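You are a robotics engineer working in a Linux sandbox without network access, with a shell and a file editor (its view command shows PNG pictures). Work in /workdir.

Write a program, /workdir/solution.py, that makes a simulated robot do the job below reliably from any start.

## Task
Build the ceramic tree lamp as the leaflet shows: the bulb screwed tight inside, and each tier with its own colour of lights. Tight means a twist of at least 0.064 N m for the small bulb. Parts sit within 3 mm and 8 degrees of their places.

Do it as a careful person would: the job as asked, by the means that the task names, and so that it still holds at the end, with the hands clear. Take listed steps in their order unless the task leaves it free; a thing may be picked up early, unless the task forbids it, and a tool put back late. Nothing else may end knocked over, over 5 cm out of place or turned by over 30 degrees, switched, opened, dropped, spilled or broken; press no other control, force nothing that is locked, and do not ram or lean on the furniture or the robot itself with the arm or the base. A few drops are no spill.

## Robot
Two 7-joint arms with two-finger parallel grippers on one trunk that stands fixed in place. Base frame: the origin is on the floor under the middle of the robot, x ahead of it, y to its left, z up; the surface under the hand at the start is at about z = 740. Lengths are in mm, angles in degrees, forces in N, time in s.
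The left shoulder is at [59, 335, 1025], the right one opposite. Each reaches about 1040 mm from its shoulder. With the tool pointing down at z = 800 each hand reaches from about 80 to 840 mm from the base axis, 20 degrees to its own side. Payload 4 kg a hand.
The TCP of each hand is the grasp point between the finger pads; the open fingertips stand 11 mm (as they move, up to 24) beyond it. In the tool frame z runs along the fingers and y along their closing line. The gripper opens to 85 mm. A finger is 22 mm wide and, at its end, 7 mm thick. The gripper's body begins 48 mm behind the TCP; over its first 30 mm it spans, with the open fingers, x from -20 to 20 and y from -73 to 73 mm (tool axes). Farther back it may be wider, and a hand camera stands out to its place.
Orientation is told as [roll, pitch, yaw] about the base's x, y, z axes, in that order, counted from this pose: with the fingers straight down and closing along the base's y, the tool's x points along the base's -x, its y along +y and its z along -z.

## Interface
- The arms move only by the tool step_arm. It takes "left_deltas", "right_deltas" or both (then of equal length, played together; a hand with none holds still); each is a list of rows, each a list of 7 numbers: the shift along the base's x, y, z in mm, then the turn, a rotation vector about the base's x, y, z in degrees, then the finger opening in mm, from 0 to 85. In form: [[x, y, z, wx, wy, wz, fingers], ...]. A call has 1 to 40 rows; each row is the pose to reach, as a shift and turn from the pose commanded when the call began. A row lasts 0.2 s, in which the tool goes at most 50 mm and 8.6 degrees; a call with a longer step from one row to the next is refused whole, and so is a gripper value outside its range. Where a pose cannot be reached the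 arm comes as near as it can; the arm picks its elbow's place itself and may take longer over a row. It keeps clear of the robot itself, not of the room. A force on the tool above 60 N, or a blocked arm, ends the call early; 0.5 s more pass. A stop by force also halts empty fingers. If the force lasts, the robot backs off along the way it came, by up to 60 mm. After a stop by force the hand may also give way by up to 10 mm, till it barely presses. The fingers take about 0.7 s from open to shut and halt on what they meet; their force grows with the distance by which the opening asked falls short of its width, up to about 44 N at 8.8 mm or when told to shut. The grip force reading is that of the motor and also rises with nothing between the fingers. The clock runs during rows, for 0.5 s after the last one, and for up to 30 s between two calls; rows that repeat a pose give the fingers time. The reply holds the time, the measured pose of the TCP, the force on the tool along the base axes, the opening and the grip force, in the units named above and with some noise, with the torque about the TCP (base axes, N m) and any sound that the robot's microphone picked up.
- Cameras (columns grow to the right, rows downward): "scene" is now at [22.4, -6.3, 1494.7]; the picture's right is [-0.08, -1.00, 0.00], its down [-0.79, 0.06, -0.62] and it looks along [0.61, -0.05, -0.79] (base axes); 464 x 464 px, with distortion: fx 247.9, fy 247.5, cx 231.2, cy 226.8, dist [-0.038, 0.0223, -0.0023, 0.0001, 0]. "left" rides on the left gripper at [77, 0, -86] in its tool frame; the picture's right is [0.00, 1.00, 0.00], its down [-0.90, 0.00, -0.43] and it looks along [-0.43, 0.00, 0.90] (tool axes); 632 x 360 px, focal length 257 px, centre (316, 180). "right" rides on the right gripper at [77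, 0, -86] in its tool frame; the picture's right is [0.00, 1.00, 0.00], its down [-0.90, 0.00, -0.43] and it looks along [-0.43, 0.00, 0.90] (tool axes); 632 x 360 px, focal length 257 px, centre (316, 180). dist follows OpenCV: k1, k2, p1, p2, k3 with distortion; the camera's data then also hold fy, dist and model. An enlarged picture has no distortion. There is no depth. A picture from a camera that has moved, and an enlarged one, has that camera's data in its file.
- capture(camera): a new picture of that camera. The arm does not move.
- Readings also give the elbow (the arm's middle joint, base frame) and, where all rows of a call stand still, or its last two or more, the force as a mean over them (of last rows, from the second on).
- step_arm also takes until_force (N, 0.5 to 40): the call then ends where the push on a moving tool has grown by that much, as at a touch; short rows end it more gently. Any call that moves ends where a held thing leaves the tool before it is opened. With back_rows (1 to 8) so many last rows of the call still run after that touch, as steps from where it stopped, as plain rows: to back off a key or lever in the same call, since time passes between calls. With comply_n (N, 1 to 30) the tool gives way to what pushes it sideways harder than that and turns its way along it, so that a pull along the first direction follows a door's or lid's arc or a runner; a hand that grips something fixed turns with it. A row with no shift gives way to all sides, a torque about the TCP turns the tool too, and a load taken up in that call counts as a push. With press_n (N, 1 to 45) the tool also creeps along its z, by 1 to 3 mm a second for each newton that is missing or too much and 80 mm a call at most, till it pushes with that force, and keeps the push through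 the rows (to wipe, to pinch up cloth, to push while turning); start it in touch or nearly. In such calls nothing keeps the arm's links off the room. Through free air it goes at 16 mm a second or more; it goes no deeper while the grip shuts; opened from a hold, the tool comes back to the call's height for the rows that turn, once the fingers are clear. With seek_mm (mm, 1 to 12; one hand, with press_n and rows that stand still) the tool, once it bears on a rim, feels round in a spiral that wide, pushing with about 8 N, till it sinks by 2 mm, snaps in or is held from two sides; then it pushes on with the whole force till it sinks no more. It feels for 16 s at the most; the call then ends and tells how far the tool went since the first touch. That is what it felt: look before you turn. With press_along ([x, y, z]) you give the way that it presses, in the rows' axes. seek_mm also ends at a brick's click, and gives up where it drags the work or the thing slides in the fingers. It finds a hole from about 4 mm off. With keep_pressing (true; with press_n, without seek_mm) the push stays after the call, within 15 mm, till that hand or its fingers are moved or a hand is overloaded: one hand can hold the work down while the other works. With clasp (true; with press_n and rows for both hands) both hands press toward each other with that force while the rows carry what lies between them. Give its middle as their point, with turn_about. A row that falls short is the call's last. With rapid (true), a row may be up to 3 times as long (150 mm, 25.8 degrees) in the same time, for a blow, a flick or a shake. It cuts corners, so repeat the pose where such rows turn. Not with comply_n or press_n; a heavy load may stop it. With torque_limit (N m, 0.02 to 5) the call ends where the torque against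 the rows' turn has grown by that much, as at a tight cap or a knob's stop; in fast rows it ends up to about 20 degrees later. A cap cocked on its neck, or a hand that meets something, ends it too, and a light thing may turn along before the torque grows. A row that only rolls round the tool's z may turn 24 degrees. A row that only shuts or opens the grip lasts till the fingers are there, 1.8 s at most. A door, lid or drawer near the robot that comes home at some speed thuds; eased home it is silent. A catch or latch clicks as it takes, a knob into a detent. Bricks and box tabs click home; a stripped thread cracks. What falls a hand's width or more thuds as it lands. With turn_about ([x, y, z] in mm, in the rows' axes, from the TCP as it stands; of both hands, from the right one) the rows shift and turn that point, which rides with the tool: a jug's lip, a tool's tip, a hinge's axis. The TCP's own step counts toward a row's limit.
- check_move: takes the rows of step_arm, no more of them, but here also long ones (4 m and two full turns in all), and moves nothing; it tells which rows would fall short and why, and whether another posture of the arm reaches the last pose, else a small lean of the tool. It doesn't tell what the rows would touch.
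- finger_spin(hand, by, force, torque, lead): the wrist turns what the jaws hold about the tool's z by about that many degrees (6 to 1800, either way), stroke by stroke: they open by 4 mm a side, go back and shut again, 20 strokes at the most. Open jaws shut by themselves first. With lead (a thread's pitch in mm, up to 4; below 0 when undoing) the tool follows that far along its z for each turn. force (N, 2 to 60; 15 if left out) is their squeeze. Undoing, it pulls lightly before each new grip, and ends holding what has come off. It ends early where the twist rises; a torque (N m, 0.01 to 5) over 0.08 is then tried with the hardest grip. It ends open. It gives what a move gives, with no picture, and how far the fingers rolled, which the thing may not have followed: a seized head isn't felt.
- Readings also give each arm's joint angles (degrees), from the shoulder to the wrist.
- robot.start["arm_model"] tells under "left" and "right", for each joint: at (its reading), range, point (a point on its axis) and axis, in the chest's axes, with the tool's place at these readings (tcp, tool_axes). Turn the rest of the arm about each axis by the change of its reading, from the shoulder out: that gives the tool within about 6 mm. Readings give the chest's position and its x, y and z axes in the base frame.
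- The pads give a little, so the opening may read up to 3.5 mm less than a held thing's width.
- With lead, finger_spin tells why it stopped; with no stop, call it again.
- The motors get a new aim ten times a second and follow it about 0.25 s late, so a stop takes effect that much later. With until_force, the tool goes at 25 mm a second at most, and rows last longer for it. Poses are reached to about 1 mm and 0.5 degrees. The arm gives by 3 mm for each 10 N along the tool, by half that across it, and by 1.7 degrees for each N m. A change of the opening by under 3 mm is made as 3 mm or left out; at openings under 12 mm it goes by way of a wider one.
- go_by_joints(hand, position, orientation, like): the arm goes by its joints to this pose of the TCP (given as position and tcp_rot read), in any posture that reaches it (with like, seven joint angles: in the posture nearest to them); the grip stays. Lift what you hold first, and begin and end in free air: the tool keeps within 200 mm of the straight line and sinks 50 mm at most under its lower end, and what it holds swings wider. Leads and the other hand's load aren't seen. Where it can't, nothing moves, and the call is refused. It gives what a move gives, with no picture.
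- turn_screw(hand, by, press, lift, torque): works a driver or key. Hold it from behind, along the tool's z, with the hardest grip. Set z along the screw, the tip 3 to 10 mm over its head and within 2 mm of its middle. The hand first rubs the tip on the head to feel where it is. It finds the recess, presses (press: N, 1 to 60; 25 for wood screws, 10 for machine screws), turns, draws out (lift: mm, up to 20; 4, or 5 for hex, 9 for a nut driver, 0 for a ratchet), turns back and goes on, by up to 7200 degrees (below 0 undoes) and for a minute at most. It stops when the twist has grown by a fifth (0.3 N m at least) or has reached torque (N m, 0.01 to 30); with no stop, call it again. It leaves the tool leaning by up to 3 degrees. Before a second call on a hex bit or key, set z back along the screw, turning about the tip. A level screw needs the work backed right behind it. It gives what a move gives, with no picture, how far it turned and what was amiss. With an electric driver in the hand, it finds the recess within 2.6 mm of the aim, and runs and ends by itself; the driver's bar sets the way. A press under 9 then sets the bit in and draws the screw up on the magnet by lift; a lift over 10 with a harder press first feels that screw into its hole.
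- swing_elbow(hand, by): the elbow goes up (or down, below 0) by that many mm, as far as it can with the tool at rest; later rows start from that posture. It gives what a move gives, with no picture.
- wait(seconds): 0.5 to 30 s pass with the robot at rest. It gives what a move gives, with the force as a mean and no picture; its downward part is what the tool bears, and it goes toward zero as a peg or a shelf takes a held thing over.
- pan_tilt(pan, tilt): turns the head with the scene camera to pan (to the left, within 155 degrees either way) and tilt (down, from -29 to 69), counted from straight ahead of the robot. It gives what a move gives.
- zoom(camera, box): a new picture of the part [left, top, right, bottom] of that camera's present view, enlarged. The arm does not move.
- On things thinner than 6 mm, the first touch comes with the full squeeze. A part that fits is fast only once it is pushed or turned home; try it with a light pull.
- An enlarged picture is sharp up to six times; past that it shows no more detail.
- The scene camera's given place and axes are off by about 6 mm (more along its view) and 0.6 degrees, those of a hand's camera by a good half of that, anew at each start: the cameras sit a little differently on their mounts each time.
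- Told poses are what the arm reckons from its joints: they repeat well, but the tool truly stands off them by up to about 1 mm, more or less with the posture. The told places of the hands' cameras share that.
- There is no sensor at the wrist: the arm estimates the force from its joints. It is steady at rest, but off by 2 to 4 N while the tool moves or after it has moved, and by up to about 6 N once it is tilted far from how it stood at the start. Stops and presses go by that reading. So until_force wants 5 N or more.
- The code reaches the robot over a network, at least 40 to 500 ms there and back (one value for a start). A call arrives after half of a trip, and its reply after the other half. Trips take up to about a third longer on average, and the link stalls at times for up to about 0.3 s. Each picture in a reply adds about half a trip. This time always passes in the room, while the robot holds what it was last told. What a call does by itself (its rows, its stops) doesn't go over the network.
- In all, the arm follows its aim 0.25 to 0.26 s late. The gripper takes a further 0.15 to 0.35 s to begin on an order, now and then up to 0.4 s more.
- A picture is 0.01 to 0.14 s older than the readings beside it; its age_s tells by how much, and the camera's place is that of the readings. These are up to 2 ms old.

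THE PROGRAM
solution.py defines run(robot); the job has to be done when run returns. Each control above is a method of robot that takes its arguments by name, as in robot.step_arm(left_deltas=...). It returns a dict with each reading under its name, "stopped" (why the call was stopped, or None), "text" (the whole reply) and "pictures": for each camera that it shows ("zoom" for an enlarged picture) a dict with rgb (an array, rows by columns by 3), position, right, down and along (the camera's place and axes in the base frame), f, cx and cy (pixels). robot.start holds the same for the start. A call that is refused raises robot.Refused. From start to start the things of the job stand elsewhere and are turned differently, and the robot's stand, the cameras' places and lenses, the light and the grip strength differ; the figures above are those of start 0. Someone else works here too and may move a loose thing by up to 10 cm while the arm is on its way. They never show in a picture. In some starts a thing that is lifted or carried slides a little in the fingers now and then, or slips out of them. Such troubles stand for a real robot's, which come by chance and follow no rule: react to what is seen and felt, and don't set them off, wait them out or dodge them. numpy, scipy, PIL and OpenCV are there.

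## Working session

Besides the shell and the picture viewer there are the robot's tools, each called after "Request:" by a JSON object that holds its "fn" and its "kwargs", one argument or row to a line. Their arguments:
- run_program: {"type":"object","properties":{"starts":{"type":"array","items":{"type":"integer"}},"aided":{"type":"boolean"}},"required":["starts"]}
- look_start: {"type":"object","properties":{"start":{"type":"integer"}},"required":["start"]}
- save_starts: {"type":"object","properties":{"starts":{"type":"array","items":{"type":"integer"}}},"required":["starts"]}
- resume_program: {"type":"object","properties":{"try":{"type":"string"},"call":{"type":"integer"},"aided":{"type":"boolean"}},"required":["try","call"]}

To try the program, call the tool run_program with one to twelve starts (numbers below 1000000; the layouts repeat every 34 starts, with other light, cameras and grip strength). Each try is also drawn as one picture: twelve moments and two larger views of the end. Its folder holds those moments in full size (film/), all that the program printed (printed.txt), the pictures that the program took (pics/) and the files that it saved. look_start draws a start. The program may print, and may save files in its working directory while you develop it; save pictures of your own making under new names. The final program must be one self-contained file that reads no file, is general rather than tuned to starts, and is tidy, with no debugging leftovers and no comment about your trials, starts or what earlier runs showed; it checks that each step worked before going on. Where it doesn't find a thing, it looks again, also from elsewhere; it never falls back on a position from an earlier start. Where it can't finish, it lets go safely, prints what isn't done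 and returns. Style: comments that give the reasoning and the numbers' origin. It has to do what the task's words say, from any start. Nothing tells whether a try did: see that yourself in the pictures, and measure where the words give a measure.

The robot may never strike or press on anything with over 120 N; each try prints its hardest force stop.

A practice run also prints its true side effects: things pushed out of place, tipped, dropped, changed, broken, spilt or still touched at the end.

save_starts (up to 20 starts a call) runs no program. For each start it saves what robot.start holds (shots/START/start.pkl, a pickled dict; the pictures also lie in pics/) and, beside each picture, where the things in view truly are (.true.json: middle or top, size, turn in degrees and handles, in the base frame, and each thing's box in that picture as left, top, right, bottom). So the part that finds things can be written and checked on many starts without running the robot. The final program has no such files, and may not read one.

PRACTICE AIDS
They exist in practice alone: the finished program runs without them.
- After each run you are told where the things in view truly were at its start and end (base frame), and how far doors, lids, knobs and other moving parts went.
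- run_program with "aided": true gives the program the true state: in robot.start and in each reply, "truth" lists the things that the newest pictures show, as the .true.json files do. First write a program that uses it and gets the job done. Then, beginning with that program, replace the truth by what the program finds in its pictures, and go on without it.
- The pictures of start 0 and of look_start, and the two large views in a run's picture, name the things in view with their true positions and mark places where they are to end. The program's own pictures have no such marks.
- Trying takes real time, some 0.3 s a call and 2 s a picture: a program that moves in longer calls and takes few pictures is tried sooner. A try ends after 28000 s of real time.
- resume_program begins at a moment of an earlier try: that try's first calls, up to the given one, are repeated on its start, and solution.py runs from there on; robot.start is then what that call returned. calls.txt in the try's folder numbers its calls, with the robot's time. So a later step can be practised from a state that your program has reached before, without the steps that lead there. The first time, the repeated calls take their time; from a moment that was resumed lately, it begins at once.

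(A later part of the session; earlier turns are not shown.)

```bash
cd /workdir; ls -R runs/004_start0; cat runs/004_start0/printed.txt | cut -c1-1500; cat runs/004_start0/calls.txt
```

```text
runs/004_start0:
calls.txt
film
film.png
pics
printed.txt
solution.py

runs/004_start0/film:
00_0s.png
01_0s.png
02_0s.png
03_0s.png
04_0s.png
05_0s.png
06_4s.png
07_4s.png
08_4s.png
09_4s.png
10_4s.png
11_4s.png

runs/004_start0/pics:
000_left.json
000_left.png
000_right.json
000_right.png
000_scene.json
000_scene.png
001_zoom.json
001_zoom.png
003_zoom.json
003_zoom.png
004_zoom.json
004_zoom.png
005_zoom.json
005_zoom.png
006_zoom.json
006_zoom.png
['Refused', '__class__', '__delattr__', '__dict__', '__dir__', '__doc__', '__eq__', '__firstlineno__', '__format__', '__ge__', '__getattr__', '__getattribute__', '__getstate__', '__gt__', '__hash__', '__init__', '__init_subclass__', '__le__', '__lt__', '__module__', '__ne__', '__new__', '__reduce__', '__reduce_ex__', '__repr__', '__setattr__', '__sizeof__', '__static_attributes__', '__str__', '__subclasshook__', '__weakref__', '_answer', '_n', 'start']
3.82 times; it has an f, cx and cy of its own
{'position': array([  22.4,   -6.3, 1494.7]), 'right': array([-0.0801, -0.9968,  0.    ]), 'down': array([-0.7853,  0.0631, -0.6158]), 'along': array([ 0.6139, -0.0493, -0.7879]), 'f': 947.9, 'cx': 43.2, 'cy': 508.9, 'age_s': 0.015, 'rgb': (464, 464, 3)}
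{'stopped': None, 'text': "time: 2.8\nleft_position: [504.5, 201.5, 1023.4]\nleft_tcp_rot: [0.0, 0.0, 0.0]\nleft_ft_force: [-0.4, 0.6, 0.0]\nleft_wrist_torque: [-0.06, -0.04, 0.01]\nleft_grip_width: 85.2\nleft_grasp_force: 0.0\nleft_joint angles: [-10.5, 27.9, -42.3, 81.7, 18.8, 77.5, 147.5]\nleft_elbow: [249.0, 372.1, 1399.0]\nright_position: [368.3, -526.1, 1032.6]\nright_tcp_rot: [0.4, -0.2, 0.1]\nright_ft_force: [1.0, 0.8, -0.9]\nright_wrist_torque: [-0.12, 0.39, -0.09]\nright_grip_width: 85.2\nright_grasp_force: 0.0\nright_joint angles: [-86.1, 44.1, -99.4, 97.5, 43.1, 90.9, 164.2]\nright_elbow: [67.1, -619.2, 1330.9]\nright joints allow a turn about the tool's z of: [360.0, -30.0]\nchest position: [-0.2, -0.1, 1024.7]\nchest axes: [[1.0, -0.0001, 0.0], [0.0001, 1.0, 0.0], [0.0, 0.0, 1.0]]\nhead pan, tilt: [-4.6, 52.0]", 'time': 2.8, 'left_position': [504.5, 201.5, 1023.4], 'left_tcp_rot': [0.0, 0.0, 0.0], 'left_ft_force': [-0.4, 0.6, 0.0], 'left_wrist_torque': [-0.06, -0.04, 0.01], 'left_grip_width': 85.2, 'left_grasp_force': 0.0, 'left_joint angles': [-10.5, 27.9, -42.3, 81.7, 18.8, 77.5, 147.5], 'left_elbow': [249.0, 372.1, 1399.0], 'right_position': [368.3, -526.1, 1032.6], 'right_tcp_rot': [0.4, -0.2, 0.1], 'right_ft_force': [1.0, 0.8, -0.9], 'right_wrist_torque': [-0.12, 0.39, -0.09], 'right_grip_width': 85.2, 'right_grasp_force': 0.0, 'right_joint angles': [-86.1, 44.1, -99.4, 97.5, 43.1, 90.9, 164.2], 'right_elbow': [67.1, -619.2, 1330.9], "right joints allow a t
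1 0.1 s zoom
2 2.8 s step_arm
3 3.0 s zoom
4 3.2 s zoom
5 3.4 s zoom
6 3.7 s zoom
```

View /workdir/dev/sheet0.png

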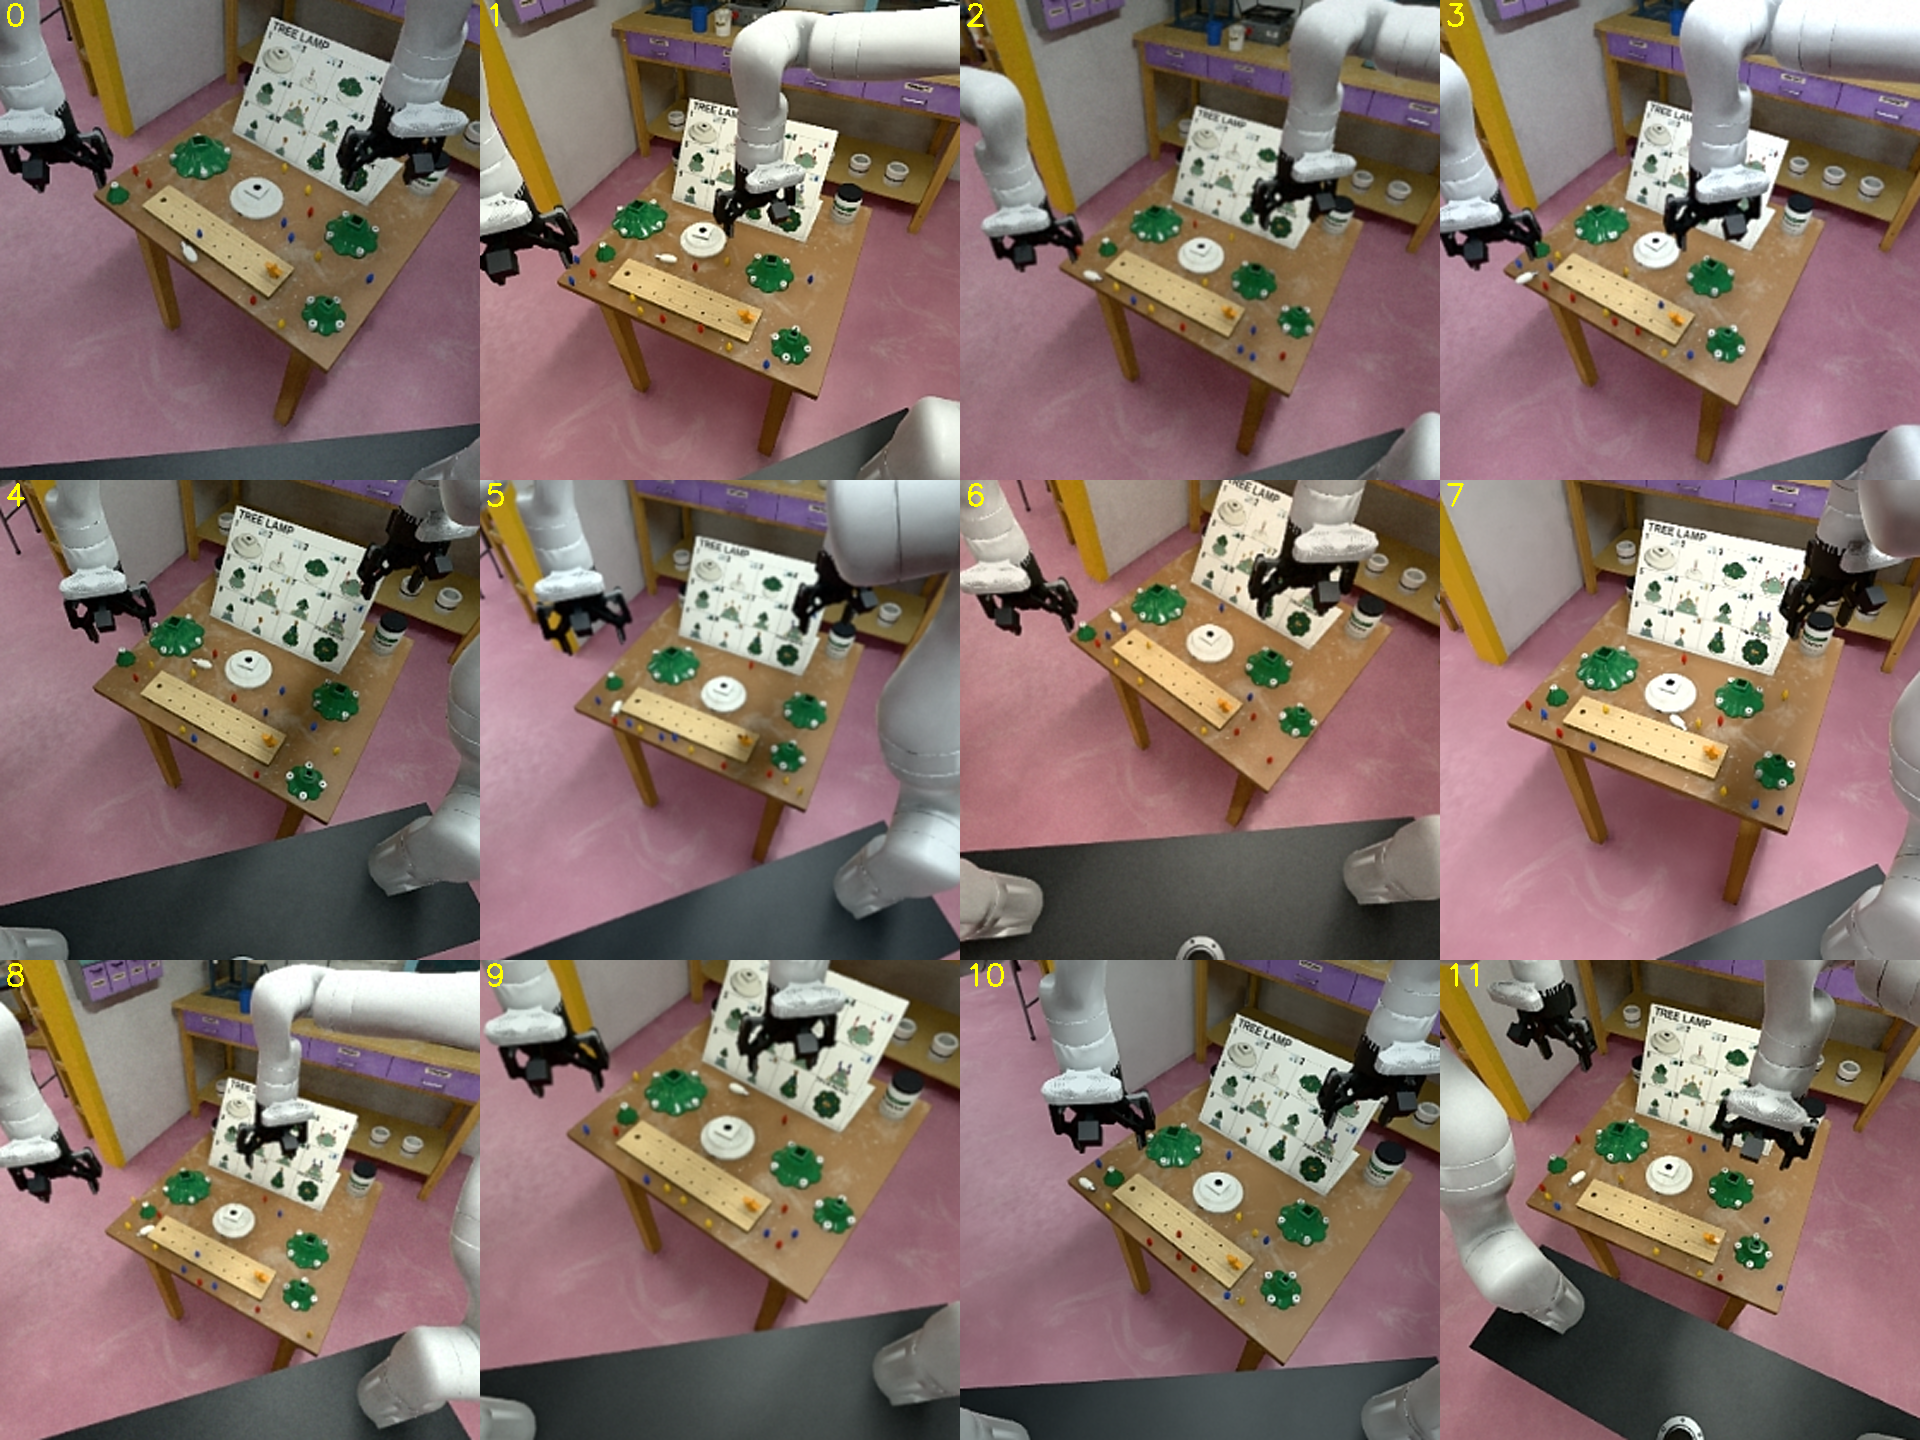

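View /workdir/runs/004_start0/film.png

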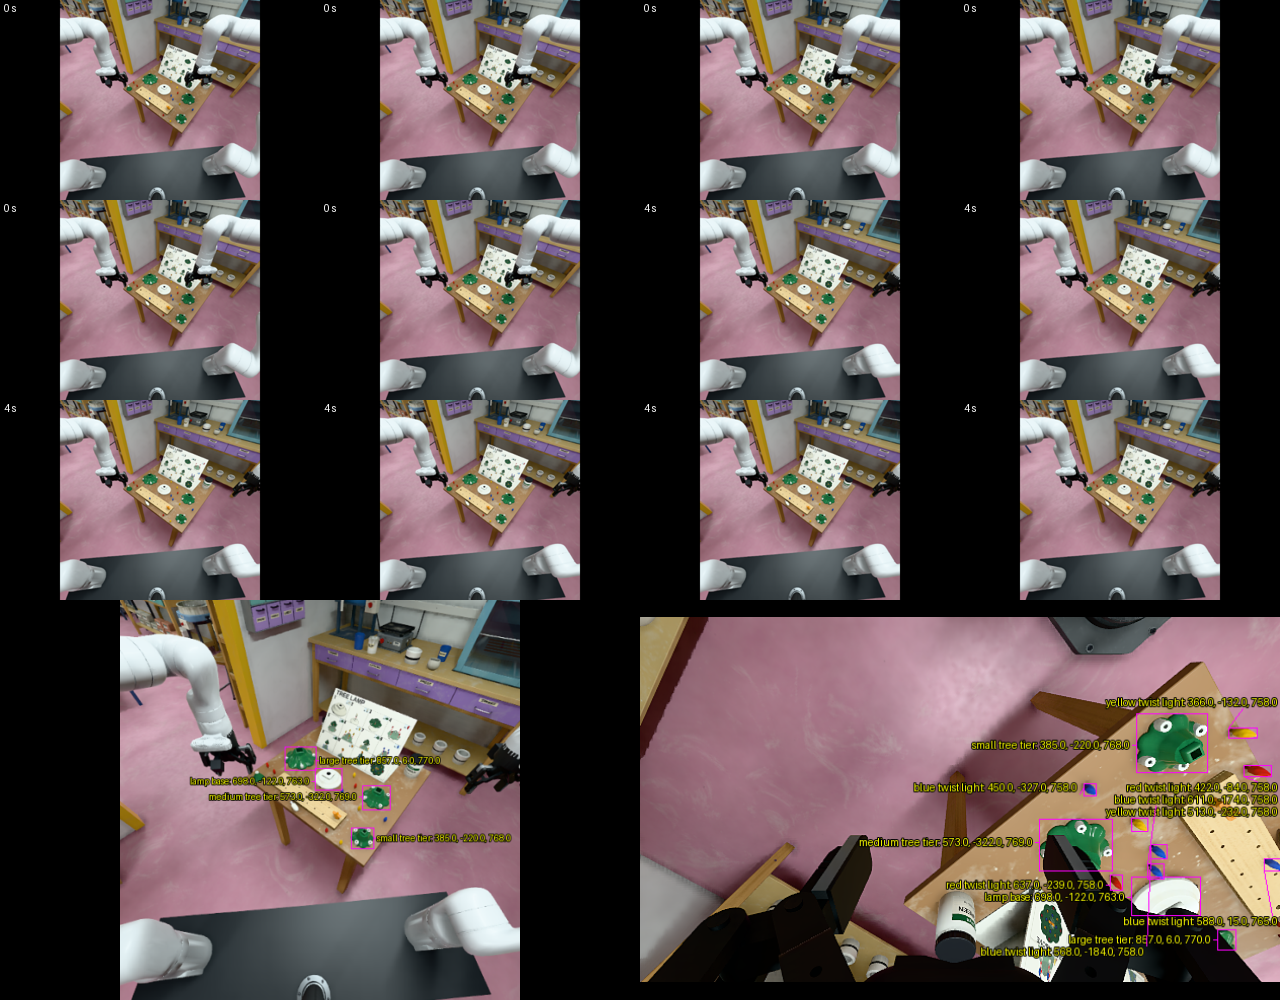

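```bash
cd /workdir; python3 -c "
from PIL import Image
import numpy as np
a=[Image.open(f'runs/004_start0/pics/00{i}_zoom.png').convert('RGB') for i in (3,4,5,6)]
print([x.size for x in a])
W=Image.new('RGB',(1856,1856))
for i,x in enumerate(a): W.paste(x.resize((x.width*2,x.height*2),Image.LANCZOS),((i%2)*928,(i//2)*928))
W.save('dev/z.png')"
```

```text
[(464, 464), (464, 464), (464, 464), (464, 464)]
```

View /workdir/dev/z.png

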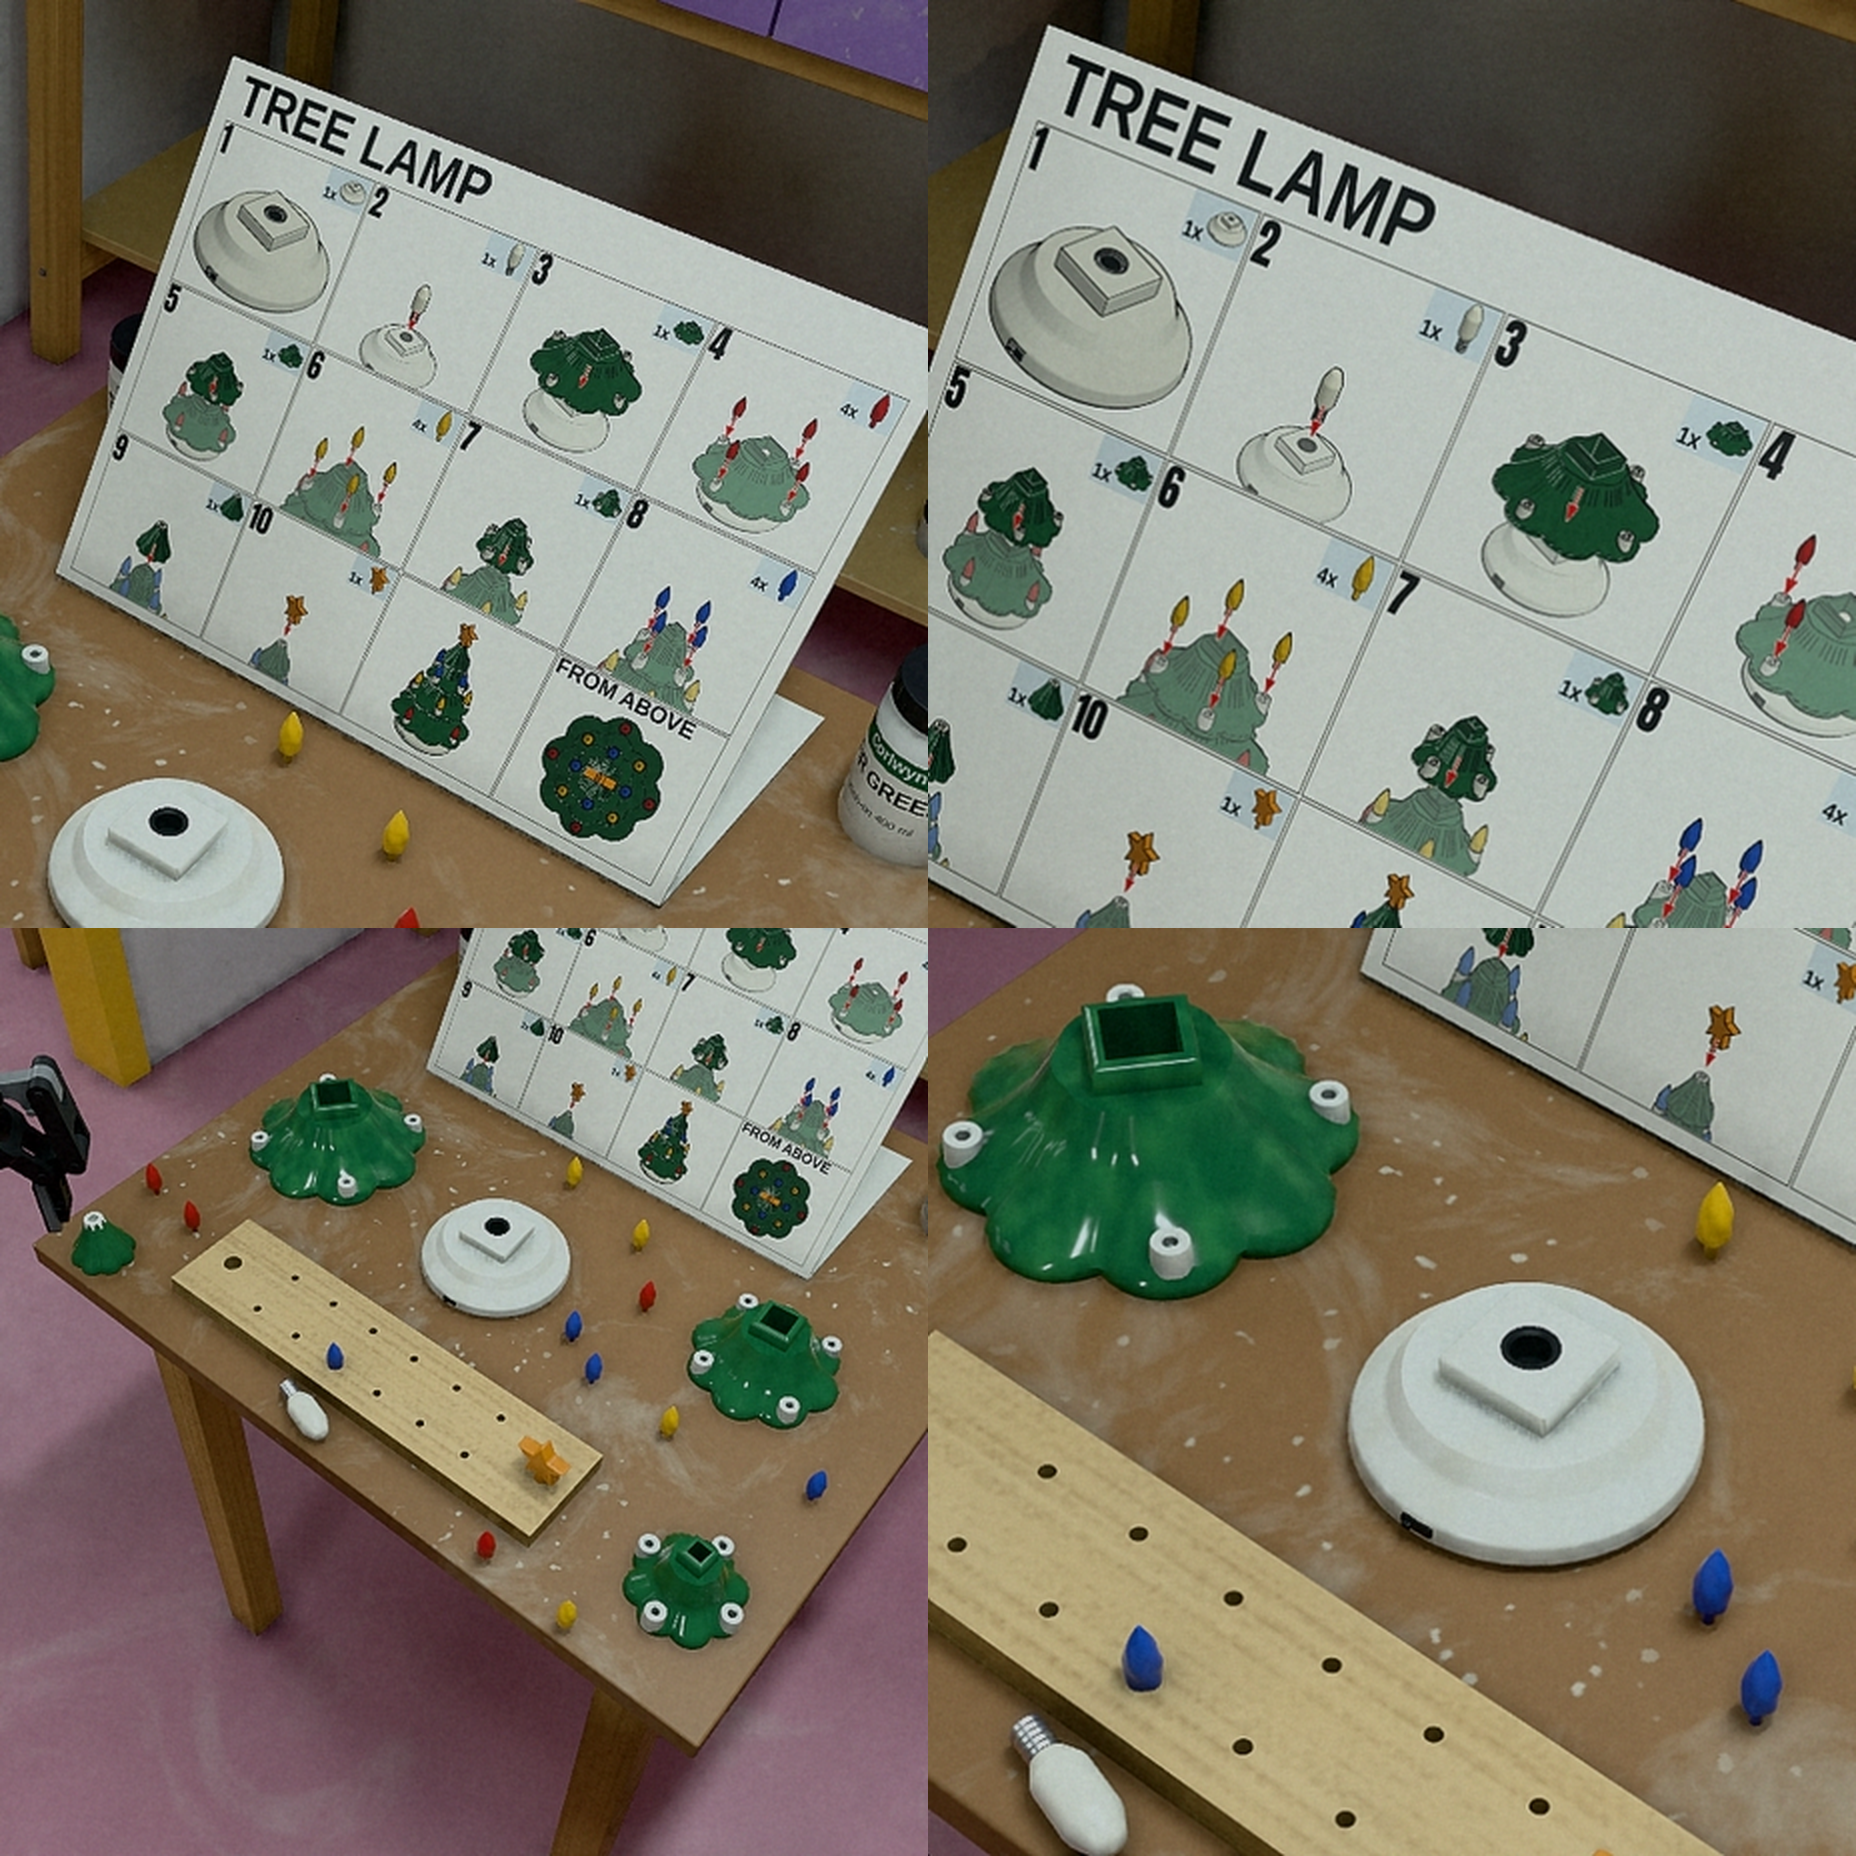

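```bash
cd /workdir; cat > dev/stats.py <<'E'
import json, glob, collections
allk=collections.defaultdict(list)
for s in range(34):
    seen={}
    for c in ('scene','left','right'):
        for x in json.load(open(f'shots/{s}/pics/000_{c}.true.json'))['things']:
            seen[(x['name'],tuple(x['centre']))]=x
    for x in seen.values(): allk[x['name']].append((s,x))
    print(s,len(seen),collections.Counter(k[0] for k in seen if 'light' in k[0]).values())
for n,v in allk.items():
    print(n,len(v),collections.Counter((tuple(x['size']),x['tilt'],tuple(x['foot_top_z'])) for s,x in v), set(k for s,x in v for k in x))
for n in allk:
    if 'light' not in n: print(n,[(s,x['centre'][:2],x['yaw']) for s,x in allk[n]])
E
python3 dev/stats.py
```

```text
0 16 dict_values([4, 4, 4])
1 16 dict_values([4, 4, 4])
2 16 dict_values([4, 4, 4])
3 16 dict_values([4, 4, 4])
4 16 dict_values([3, 3, 4])
5 16 dict_values([4, 2, 4])
6 16 dict_values([4, 4, 4])
7 16 dict_values([4, 4, 4])
8 16 dict_values([3, 3, 4])
9 16 dict_values([3, 4, 2])
10 16 dict_values([4, 3, 4])
11 16 dict_values([3, 3, 4])
12 16 dict_values([3, 4, 3])
13 16 dict_values([4, 4, 4])
14 16 dict_values([4, 4, 4])
15 16 dict_values([4, 4, 3])
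16 16 dict_values([3, 4, 4])
17 16 dict_values([4, 4, 4])
18 16 dict_values([4, 4, 4])
19 16 dict_values([4, 4, 4])
20 16 dict_values([4, 4, 4])
21 16 dict_values([4, 4, 4])
22 16 dict_values([4, 4, 4])
23 16 dict_values([4, 4, 4])
24 16 dict_values([4, 4, 4])
25 16 dict_values([4, 4, 4])
26 16 dict_values([4, 4, 4])
27 16 dict_values([4, 4, 3])
28 16 dict_values([4, 2, 4])
29 16 dict_values([2, 4, 4])
30 16 dict_values([4, 4, 2])
31 16 dict_values([4, 4, 4])
32 16 dict_values([4, 4, 4])
33 16 dict_values([3, 4, 4])
lamp base 34 Counter({((126.0, 126.0, 46.0), 0, (740.0, 786.0)): 34}) {'centre', 'tilt', 'foot_top_z', 'box', 'yaw', 'size', 'name'}
large tree tier 34 Counter({((155.0, 155.0, 60.0), 0, (740.0, 800.0)): 34}) {'centre', 'tilt', 'foot_top_z', 'box', 'yaw', 'size', 'name'}
red twist light 127 Counter({((13.0, 13.0, 37.0), 0, (740.0, 777.0)): 123, ((13.0, 13.0, 37.0), 0, (747.0, 784.0)): 4}) {'centre', 'tilt', 'foot_top_z', 'box', 'yaw', 'size', 'name'}
medium tree tier 34 Counter({((124.0, 124.0, 58.0), 0, (740.0, 798.0)): 34}) {'centre', 'tilt', 'foot_top_z', 'box', 'yaw', 'size', 'name'}
yellow twist light 128 Counter({((13.0, 13.0, 37.0), 0, (740.0, 777.0)): 123, ((13.0, 13.0, 37.0), 0, (747.0, 784.0)): 5}) {'centre', 'tilt', 'foot_top_z', 'box', 'yaw', 'size', 'name'}
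small tree tier 34 Counter({((87.0, 87.0, 56.0), 0, (740.0, 796.0)): 34}) {'centre', 'tilt', 'foot_top_z', 'box', 'yaw', 'size', 'name'}
blue twist light 129 Counter({((13.0, 13.0, 37.0), 0, (740.0, 777.0)): 120, ((13.0, 13.0, 37.0), 0, (747.0, 784.0)): 9}) {'centre', 'tilt', 'foot_top_z', 'box', 'yaw', 'size', 'name'}
tree tip 14 Counter({((54.0, 54.0, 42.0), 0, (740.0, 782.0)): 14}) {'centre', 'tilt', 'foot_top_z', 'box', 'yaw', 'size', 'name'}
star 9 Counter({((42.0, 12.0, 55.0), 0, (747.0, 802.0)): 9}) {'centre', 'tilt', 'foot_top_z', 'box', 'yaw', 'size', 'name'}
small bulb 1 Counter({((22.0, 22.0, 59.0), 90, (740.0, 762.0)): 1}) {'centre', 'tilt', 'foot_top_z', 'box', 'yaw', 'size', 'name'}
lamp base [(0, [698.0, -122.0], -134.0), (1, [721.0, -227.0], -39.0), (2, [689.0, -187.0], -135.0), (3, [715.0, -133.0], -142.0), (4, [605.0, -176.0], 49.0), (5, [619.0, -244.0], -136.0), (6, [654.0, -81.0], -135.0), (7, [689.0, -258.0], -135.0), (8, [581.0, -146.0], -132.0), (9, [605.0, -112.0], -130.0), (10, [577.0, -80.0], -136.0), (11, [468.0, 267.0], -92.0), (12, [658.0, -97.0], 137.0), (13, [654.0, -223.0], -135.0), (14, [667.0, -80.0], -133.0), (15, [707.0, -76.0], 40.0), (16, [658.0, -231.0], 138.0), (17, [647.0, -63.0], -137.0), (18, [623.0, -217.0], 134.0), (19, [671.0, -239.0], 136.0), (20, [683.0, -131.0], -45.0), (21, [655.0, -213.0], -133.0), (22, [470.0, 255.0], -90.0), (23, [614.0, -175.0], -138.0), (24, [654.0, -152.0], -135.0), (25, [619.0, -117.0], -37.0), (26, [683.0, -52.0], -130.0), (27, [520.0, 255.0], -90.0), (28, [668.0, -83.0], -137.0), (29, [554.0, -166.0], -128.0), (30, [604.0, -210.0], -135.0), (31, [654.0, -223.0], -135.0), (32, [683.0, -189.0], -140.0), (33, [669.0, -80.0], 65.0)]
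large tree tier [(0, [857.0, 6.0], 5.0), (1, [865.0, -80.0], 42.0), (2, [852.0, -88.0], -134.0), (3, [859.0, 0.0], 25.0), (4, [775.0, -8.0], -128.0), (5, [783.0, -140.0], -146.0), (6, [818.0, 53.0], -130.0), (7, [836.0, -138.0], 41.0), (8, [758.0, -31.0], -177.0), (9, [776.0, -4.0], -140.0), (10, [747.0, 25.0], 66.0), (11, [523.0, 443.0], -86.0), (12, [860.0, 58.0], 63.0), (13, [802.0, -106.0], 157.0), (14, [812.0, 34.0], -132.0), (15, [856.0, 44.0], -139.0), (16, [763.0, -69.0], -134.0), (17, [829.0, 12.0], -135.0), (18, [794.0, -77.0], -124.0), (19, [805.0, -45.0], -135.0), (20, [811.0, 25.0], 66.0), (21, [826.0, -120.0], -125.0), (22, [504.0, 455.0], 38.0), (23, [766.0, -93.0], -136.0), (24, [812.0, -26.0], -125.0), (25, [757.0, 0.0], -127.0), (26, [845.0, 56.0], -117.0), (27, [555.0, 433.0], -69.0), (28, [808.0, 23.0], -130.0), (29, [739.0, -40.0], 56.0), (30, [743.0, -87.0], 63.0), (31, [849.0, -96.0], -142.0), (32, [844.0, -92.0], -129.0), (33, [789.0, 71.0], -55.0)]
medium tree tier [(0, [573.0, -322.0], 138.0), (1, [556.0, -350.0], 148.0), (2, [573.0, -301.0], -127.0), (3, [594.0, -248.0], -141.0), (4, [457.0, -368.0], 137.0), (5, [494.0, -436.0], 133.0), (6, [563.0, -225.0], -134.0), (7, [616.0, -408.0], -48.0), (8, [431.0, -321.0], -40.0), (9, [506.0, -254.0], -134.0), (10, [477.0, -272.0], 131.0), (11, [497.0, 101.0], -6.0), (12, [580.0, -258.0], -132.0), (13, [564.0, -342.0], -44.0), (14, [548.0, -180.0], -129.0), (15, [562.0, -241.0], -39.0), (16, [516.0, -337.0], 95.0), (17, [566.0, -244.0], 75.0), (18, [503.0, -384.0], 27.0), (19, [559.0, -343.0], -55.0), (20, [474.0, -278.0], -2.0), (21, [541.0, -414.0], 27.0), (22, [497.0, -4.0], -14.0), (23, [504.0, -293.0], -127.0), (24, [563.0, -318.0], -113.0), (25, [504.0, -228.0], -132.0), (26, [573.0, -159.0], -127.0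), (27, [539.0, 68.0], -96.0), (28, [534.0, -202.0], -133.0), (29, [487.0, -340.0], 50.0), (30, [484.0, -381.0], 180.0), (31, [532.0, -339.0], 49.0), (32, [573.0, -301.0], -127.0), (33, [514.0, -226.0], -137.0)]
small tree tier [(0, [385.0, -220.0], 39.0), (1, [358.0, -308.0], -134.0), (2, [433.0, -356.0], -64.0), (3, [407.0, -225.0], -47.0), (4, [267.0, -221.0], -29.0), (5, [379.0, -328.0], -135.0), (6, [403.0, -265.0], -110.0), (7, [402.0, -384.0], 175.0), (8, [314.0, -251.0], -132.0), (9, [374.0, -302.0], -131.0), (10, [317.0, -190.0], -138.0), (11, [351.0, -4.0], -84.0), (12, [406.0, -206.0], -139.0), (13, [400.0, -369.0], -126.0), (14, [403.0, -270.0], 14.0), (15, [425.0, -158.0], -116.0), (16, [345.0, -297.0], -134.0), (17, [375.0, -204.0], -126.0), (18, [321.0, -330.0], -133.0), (19, [415.0, -296.0], -130.0), (20, [287.0, -229.0], 88.0), (21, [307.0, -302.0], 173.0), (22, [341.0, -29.0], -47.0), (23, [406.0, -381.0], 47.0), (24, [363.0, -233.0], -17.0), (25, [317.0, -198.0], 147.0), (26, [406.0, -140.0], -135.0), (27, [395.0, -7.0], -83.0), (28, [419.0, -266.0], 44.0), (29, [309.0, -307.0], -101.0), (30, [313.0, -331.0], -135.0), (31, [351.0, -279.0], 143.0), (32, [366.0, -291.0], -142.0), (33, [326.0, -180.0], -38.0)]
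tree tip [(4, [719.0, 142.0], -176.0), (5, [765.0, 43.0], -122.0), (8, [682.0, 103.0], -135.0), (9, [710.0, 121.0], -145.0), (10, [641.0, 184.0], 133.0), (11, [374.0, 565.0], 11.0), (12, [734.0, 190.0], 64.0), (15, [779.0, 203.0], -133.0), (16, [705.0, 62.0], -133.0), (27, [395.0, 506.0], -90.0), (28, [744.0, 172.0], -141.0), (29, [689.0, 102.0], -135.0), (30, [631.0, 80.0], 137.0), (33, [729.0, 213.0], -127.0)]
star [(4, [368.0, -165.0], -135.0), (5, [438.0, -236.0], -135.0), (8, [368.0, -165.0], -135.0), (9, [403.0, -130.0], -135.0), (11, [327.0, 93.0], -90.0), (12, [438.0, -95.0], -135.0), (28, [438.0, -95.0], -135.0), (29, [368.0, -165.0], -135.0), (30, [368.0, -236.0], -135.0)]
small bulb [(9, [750.0, -164.0], -135.0)]
```

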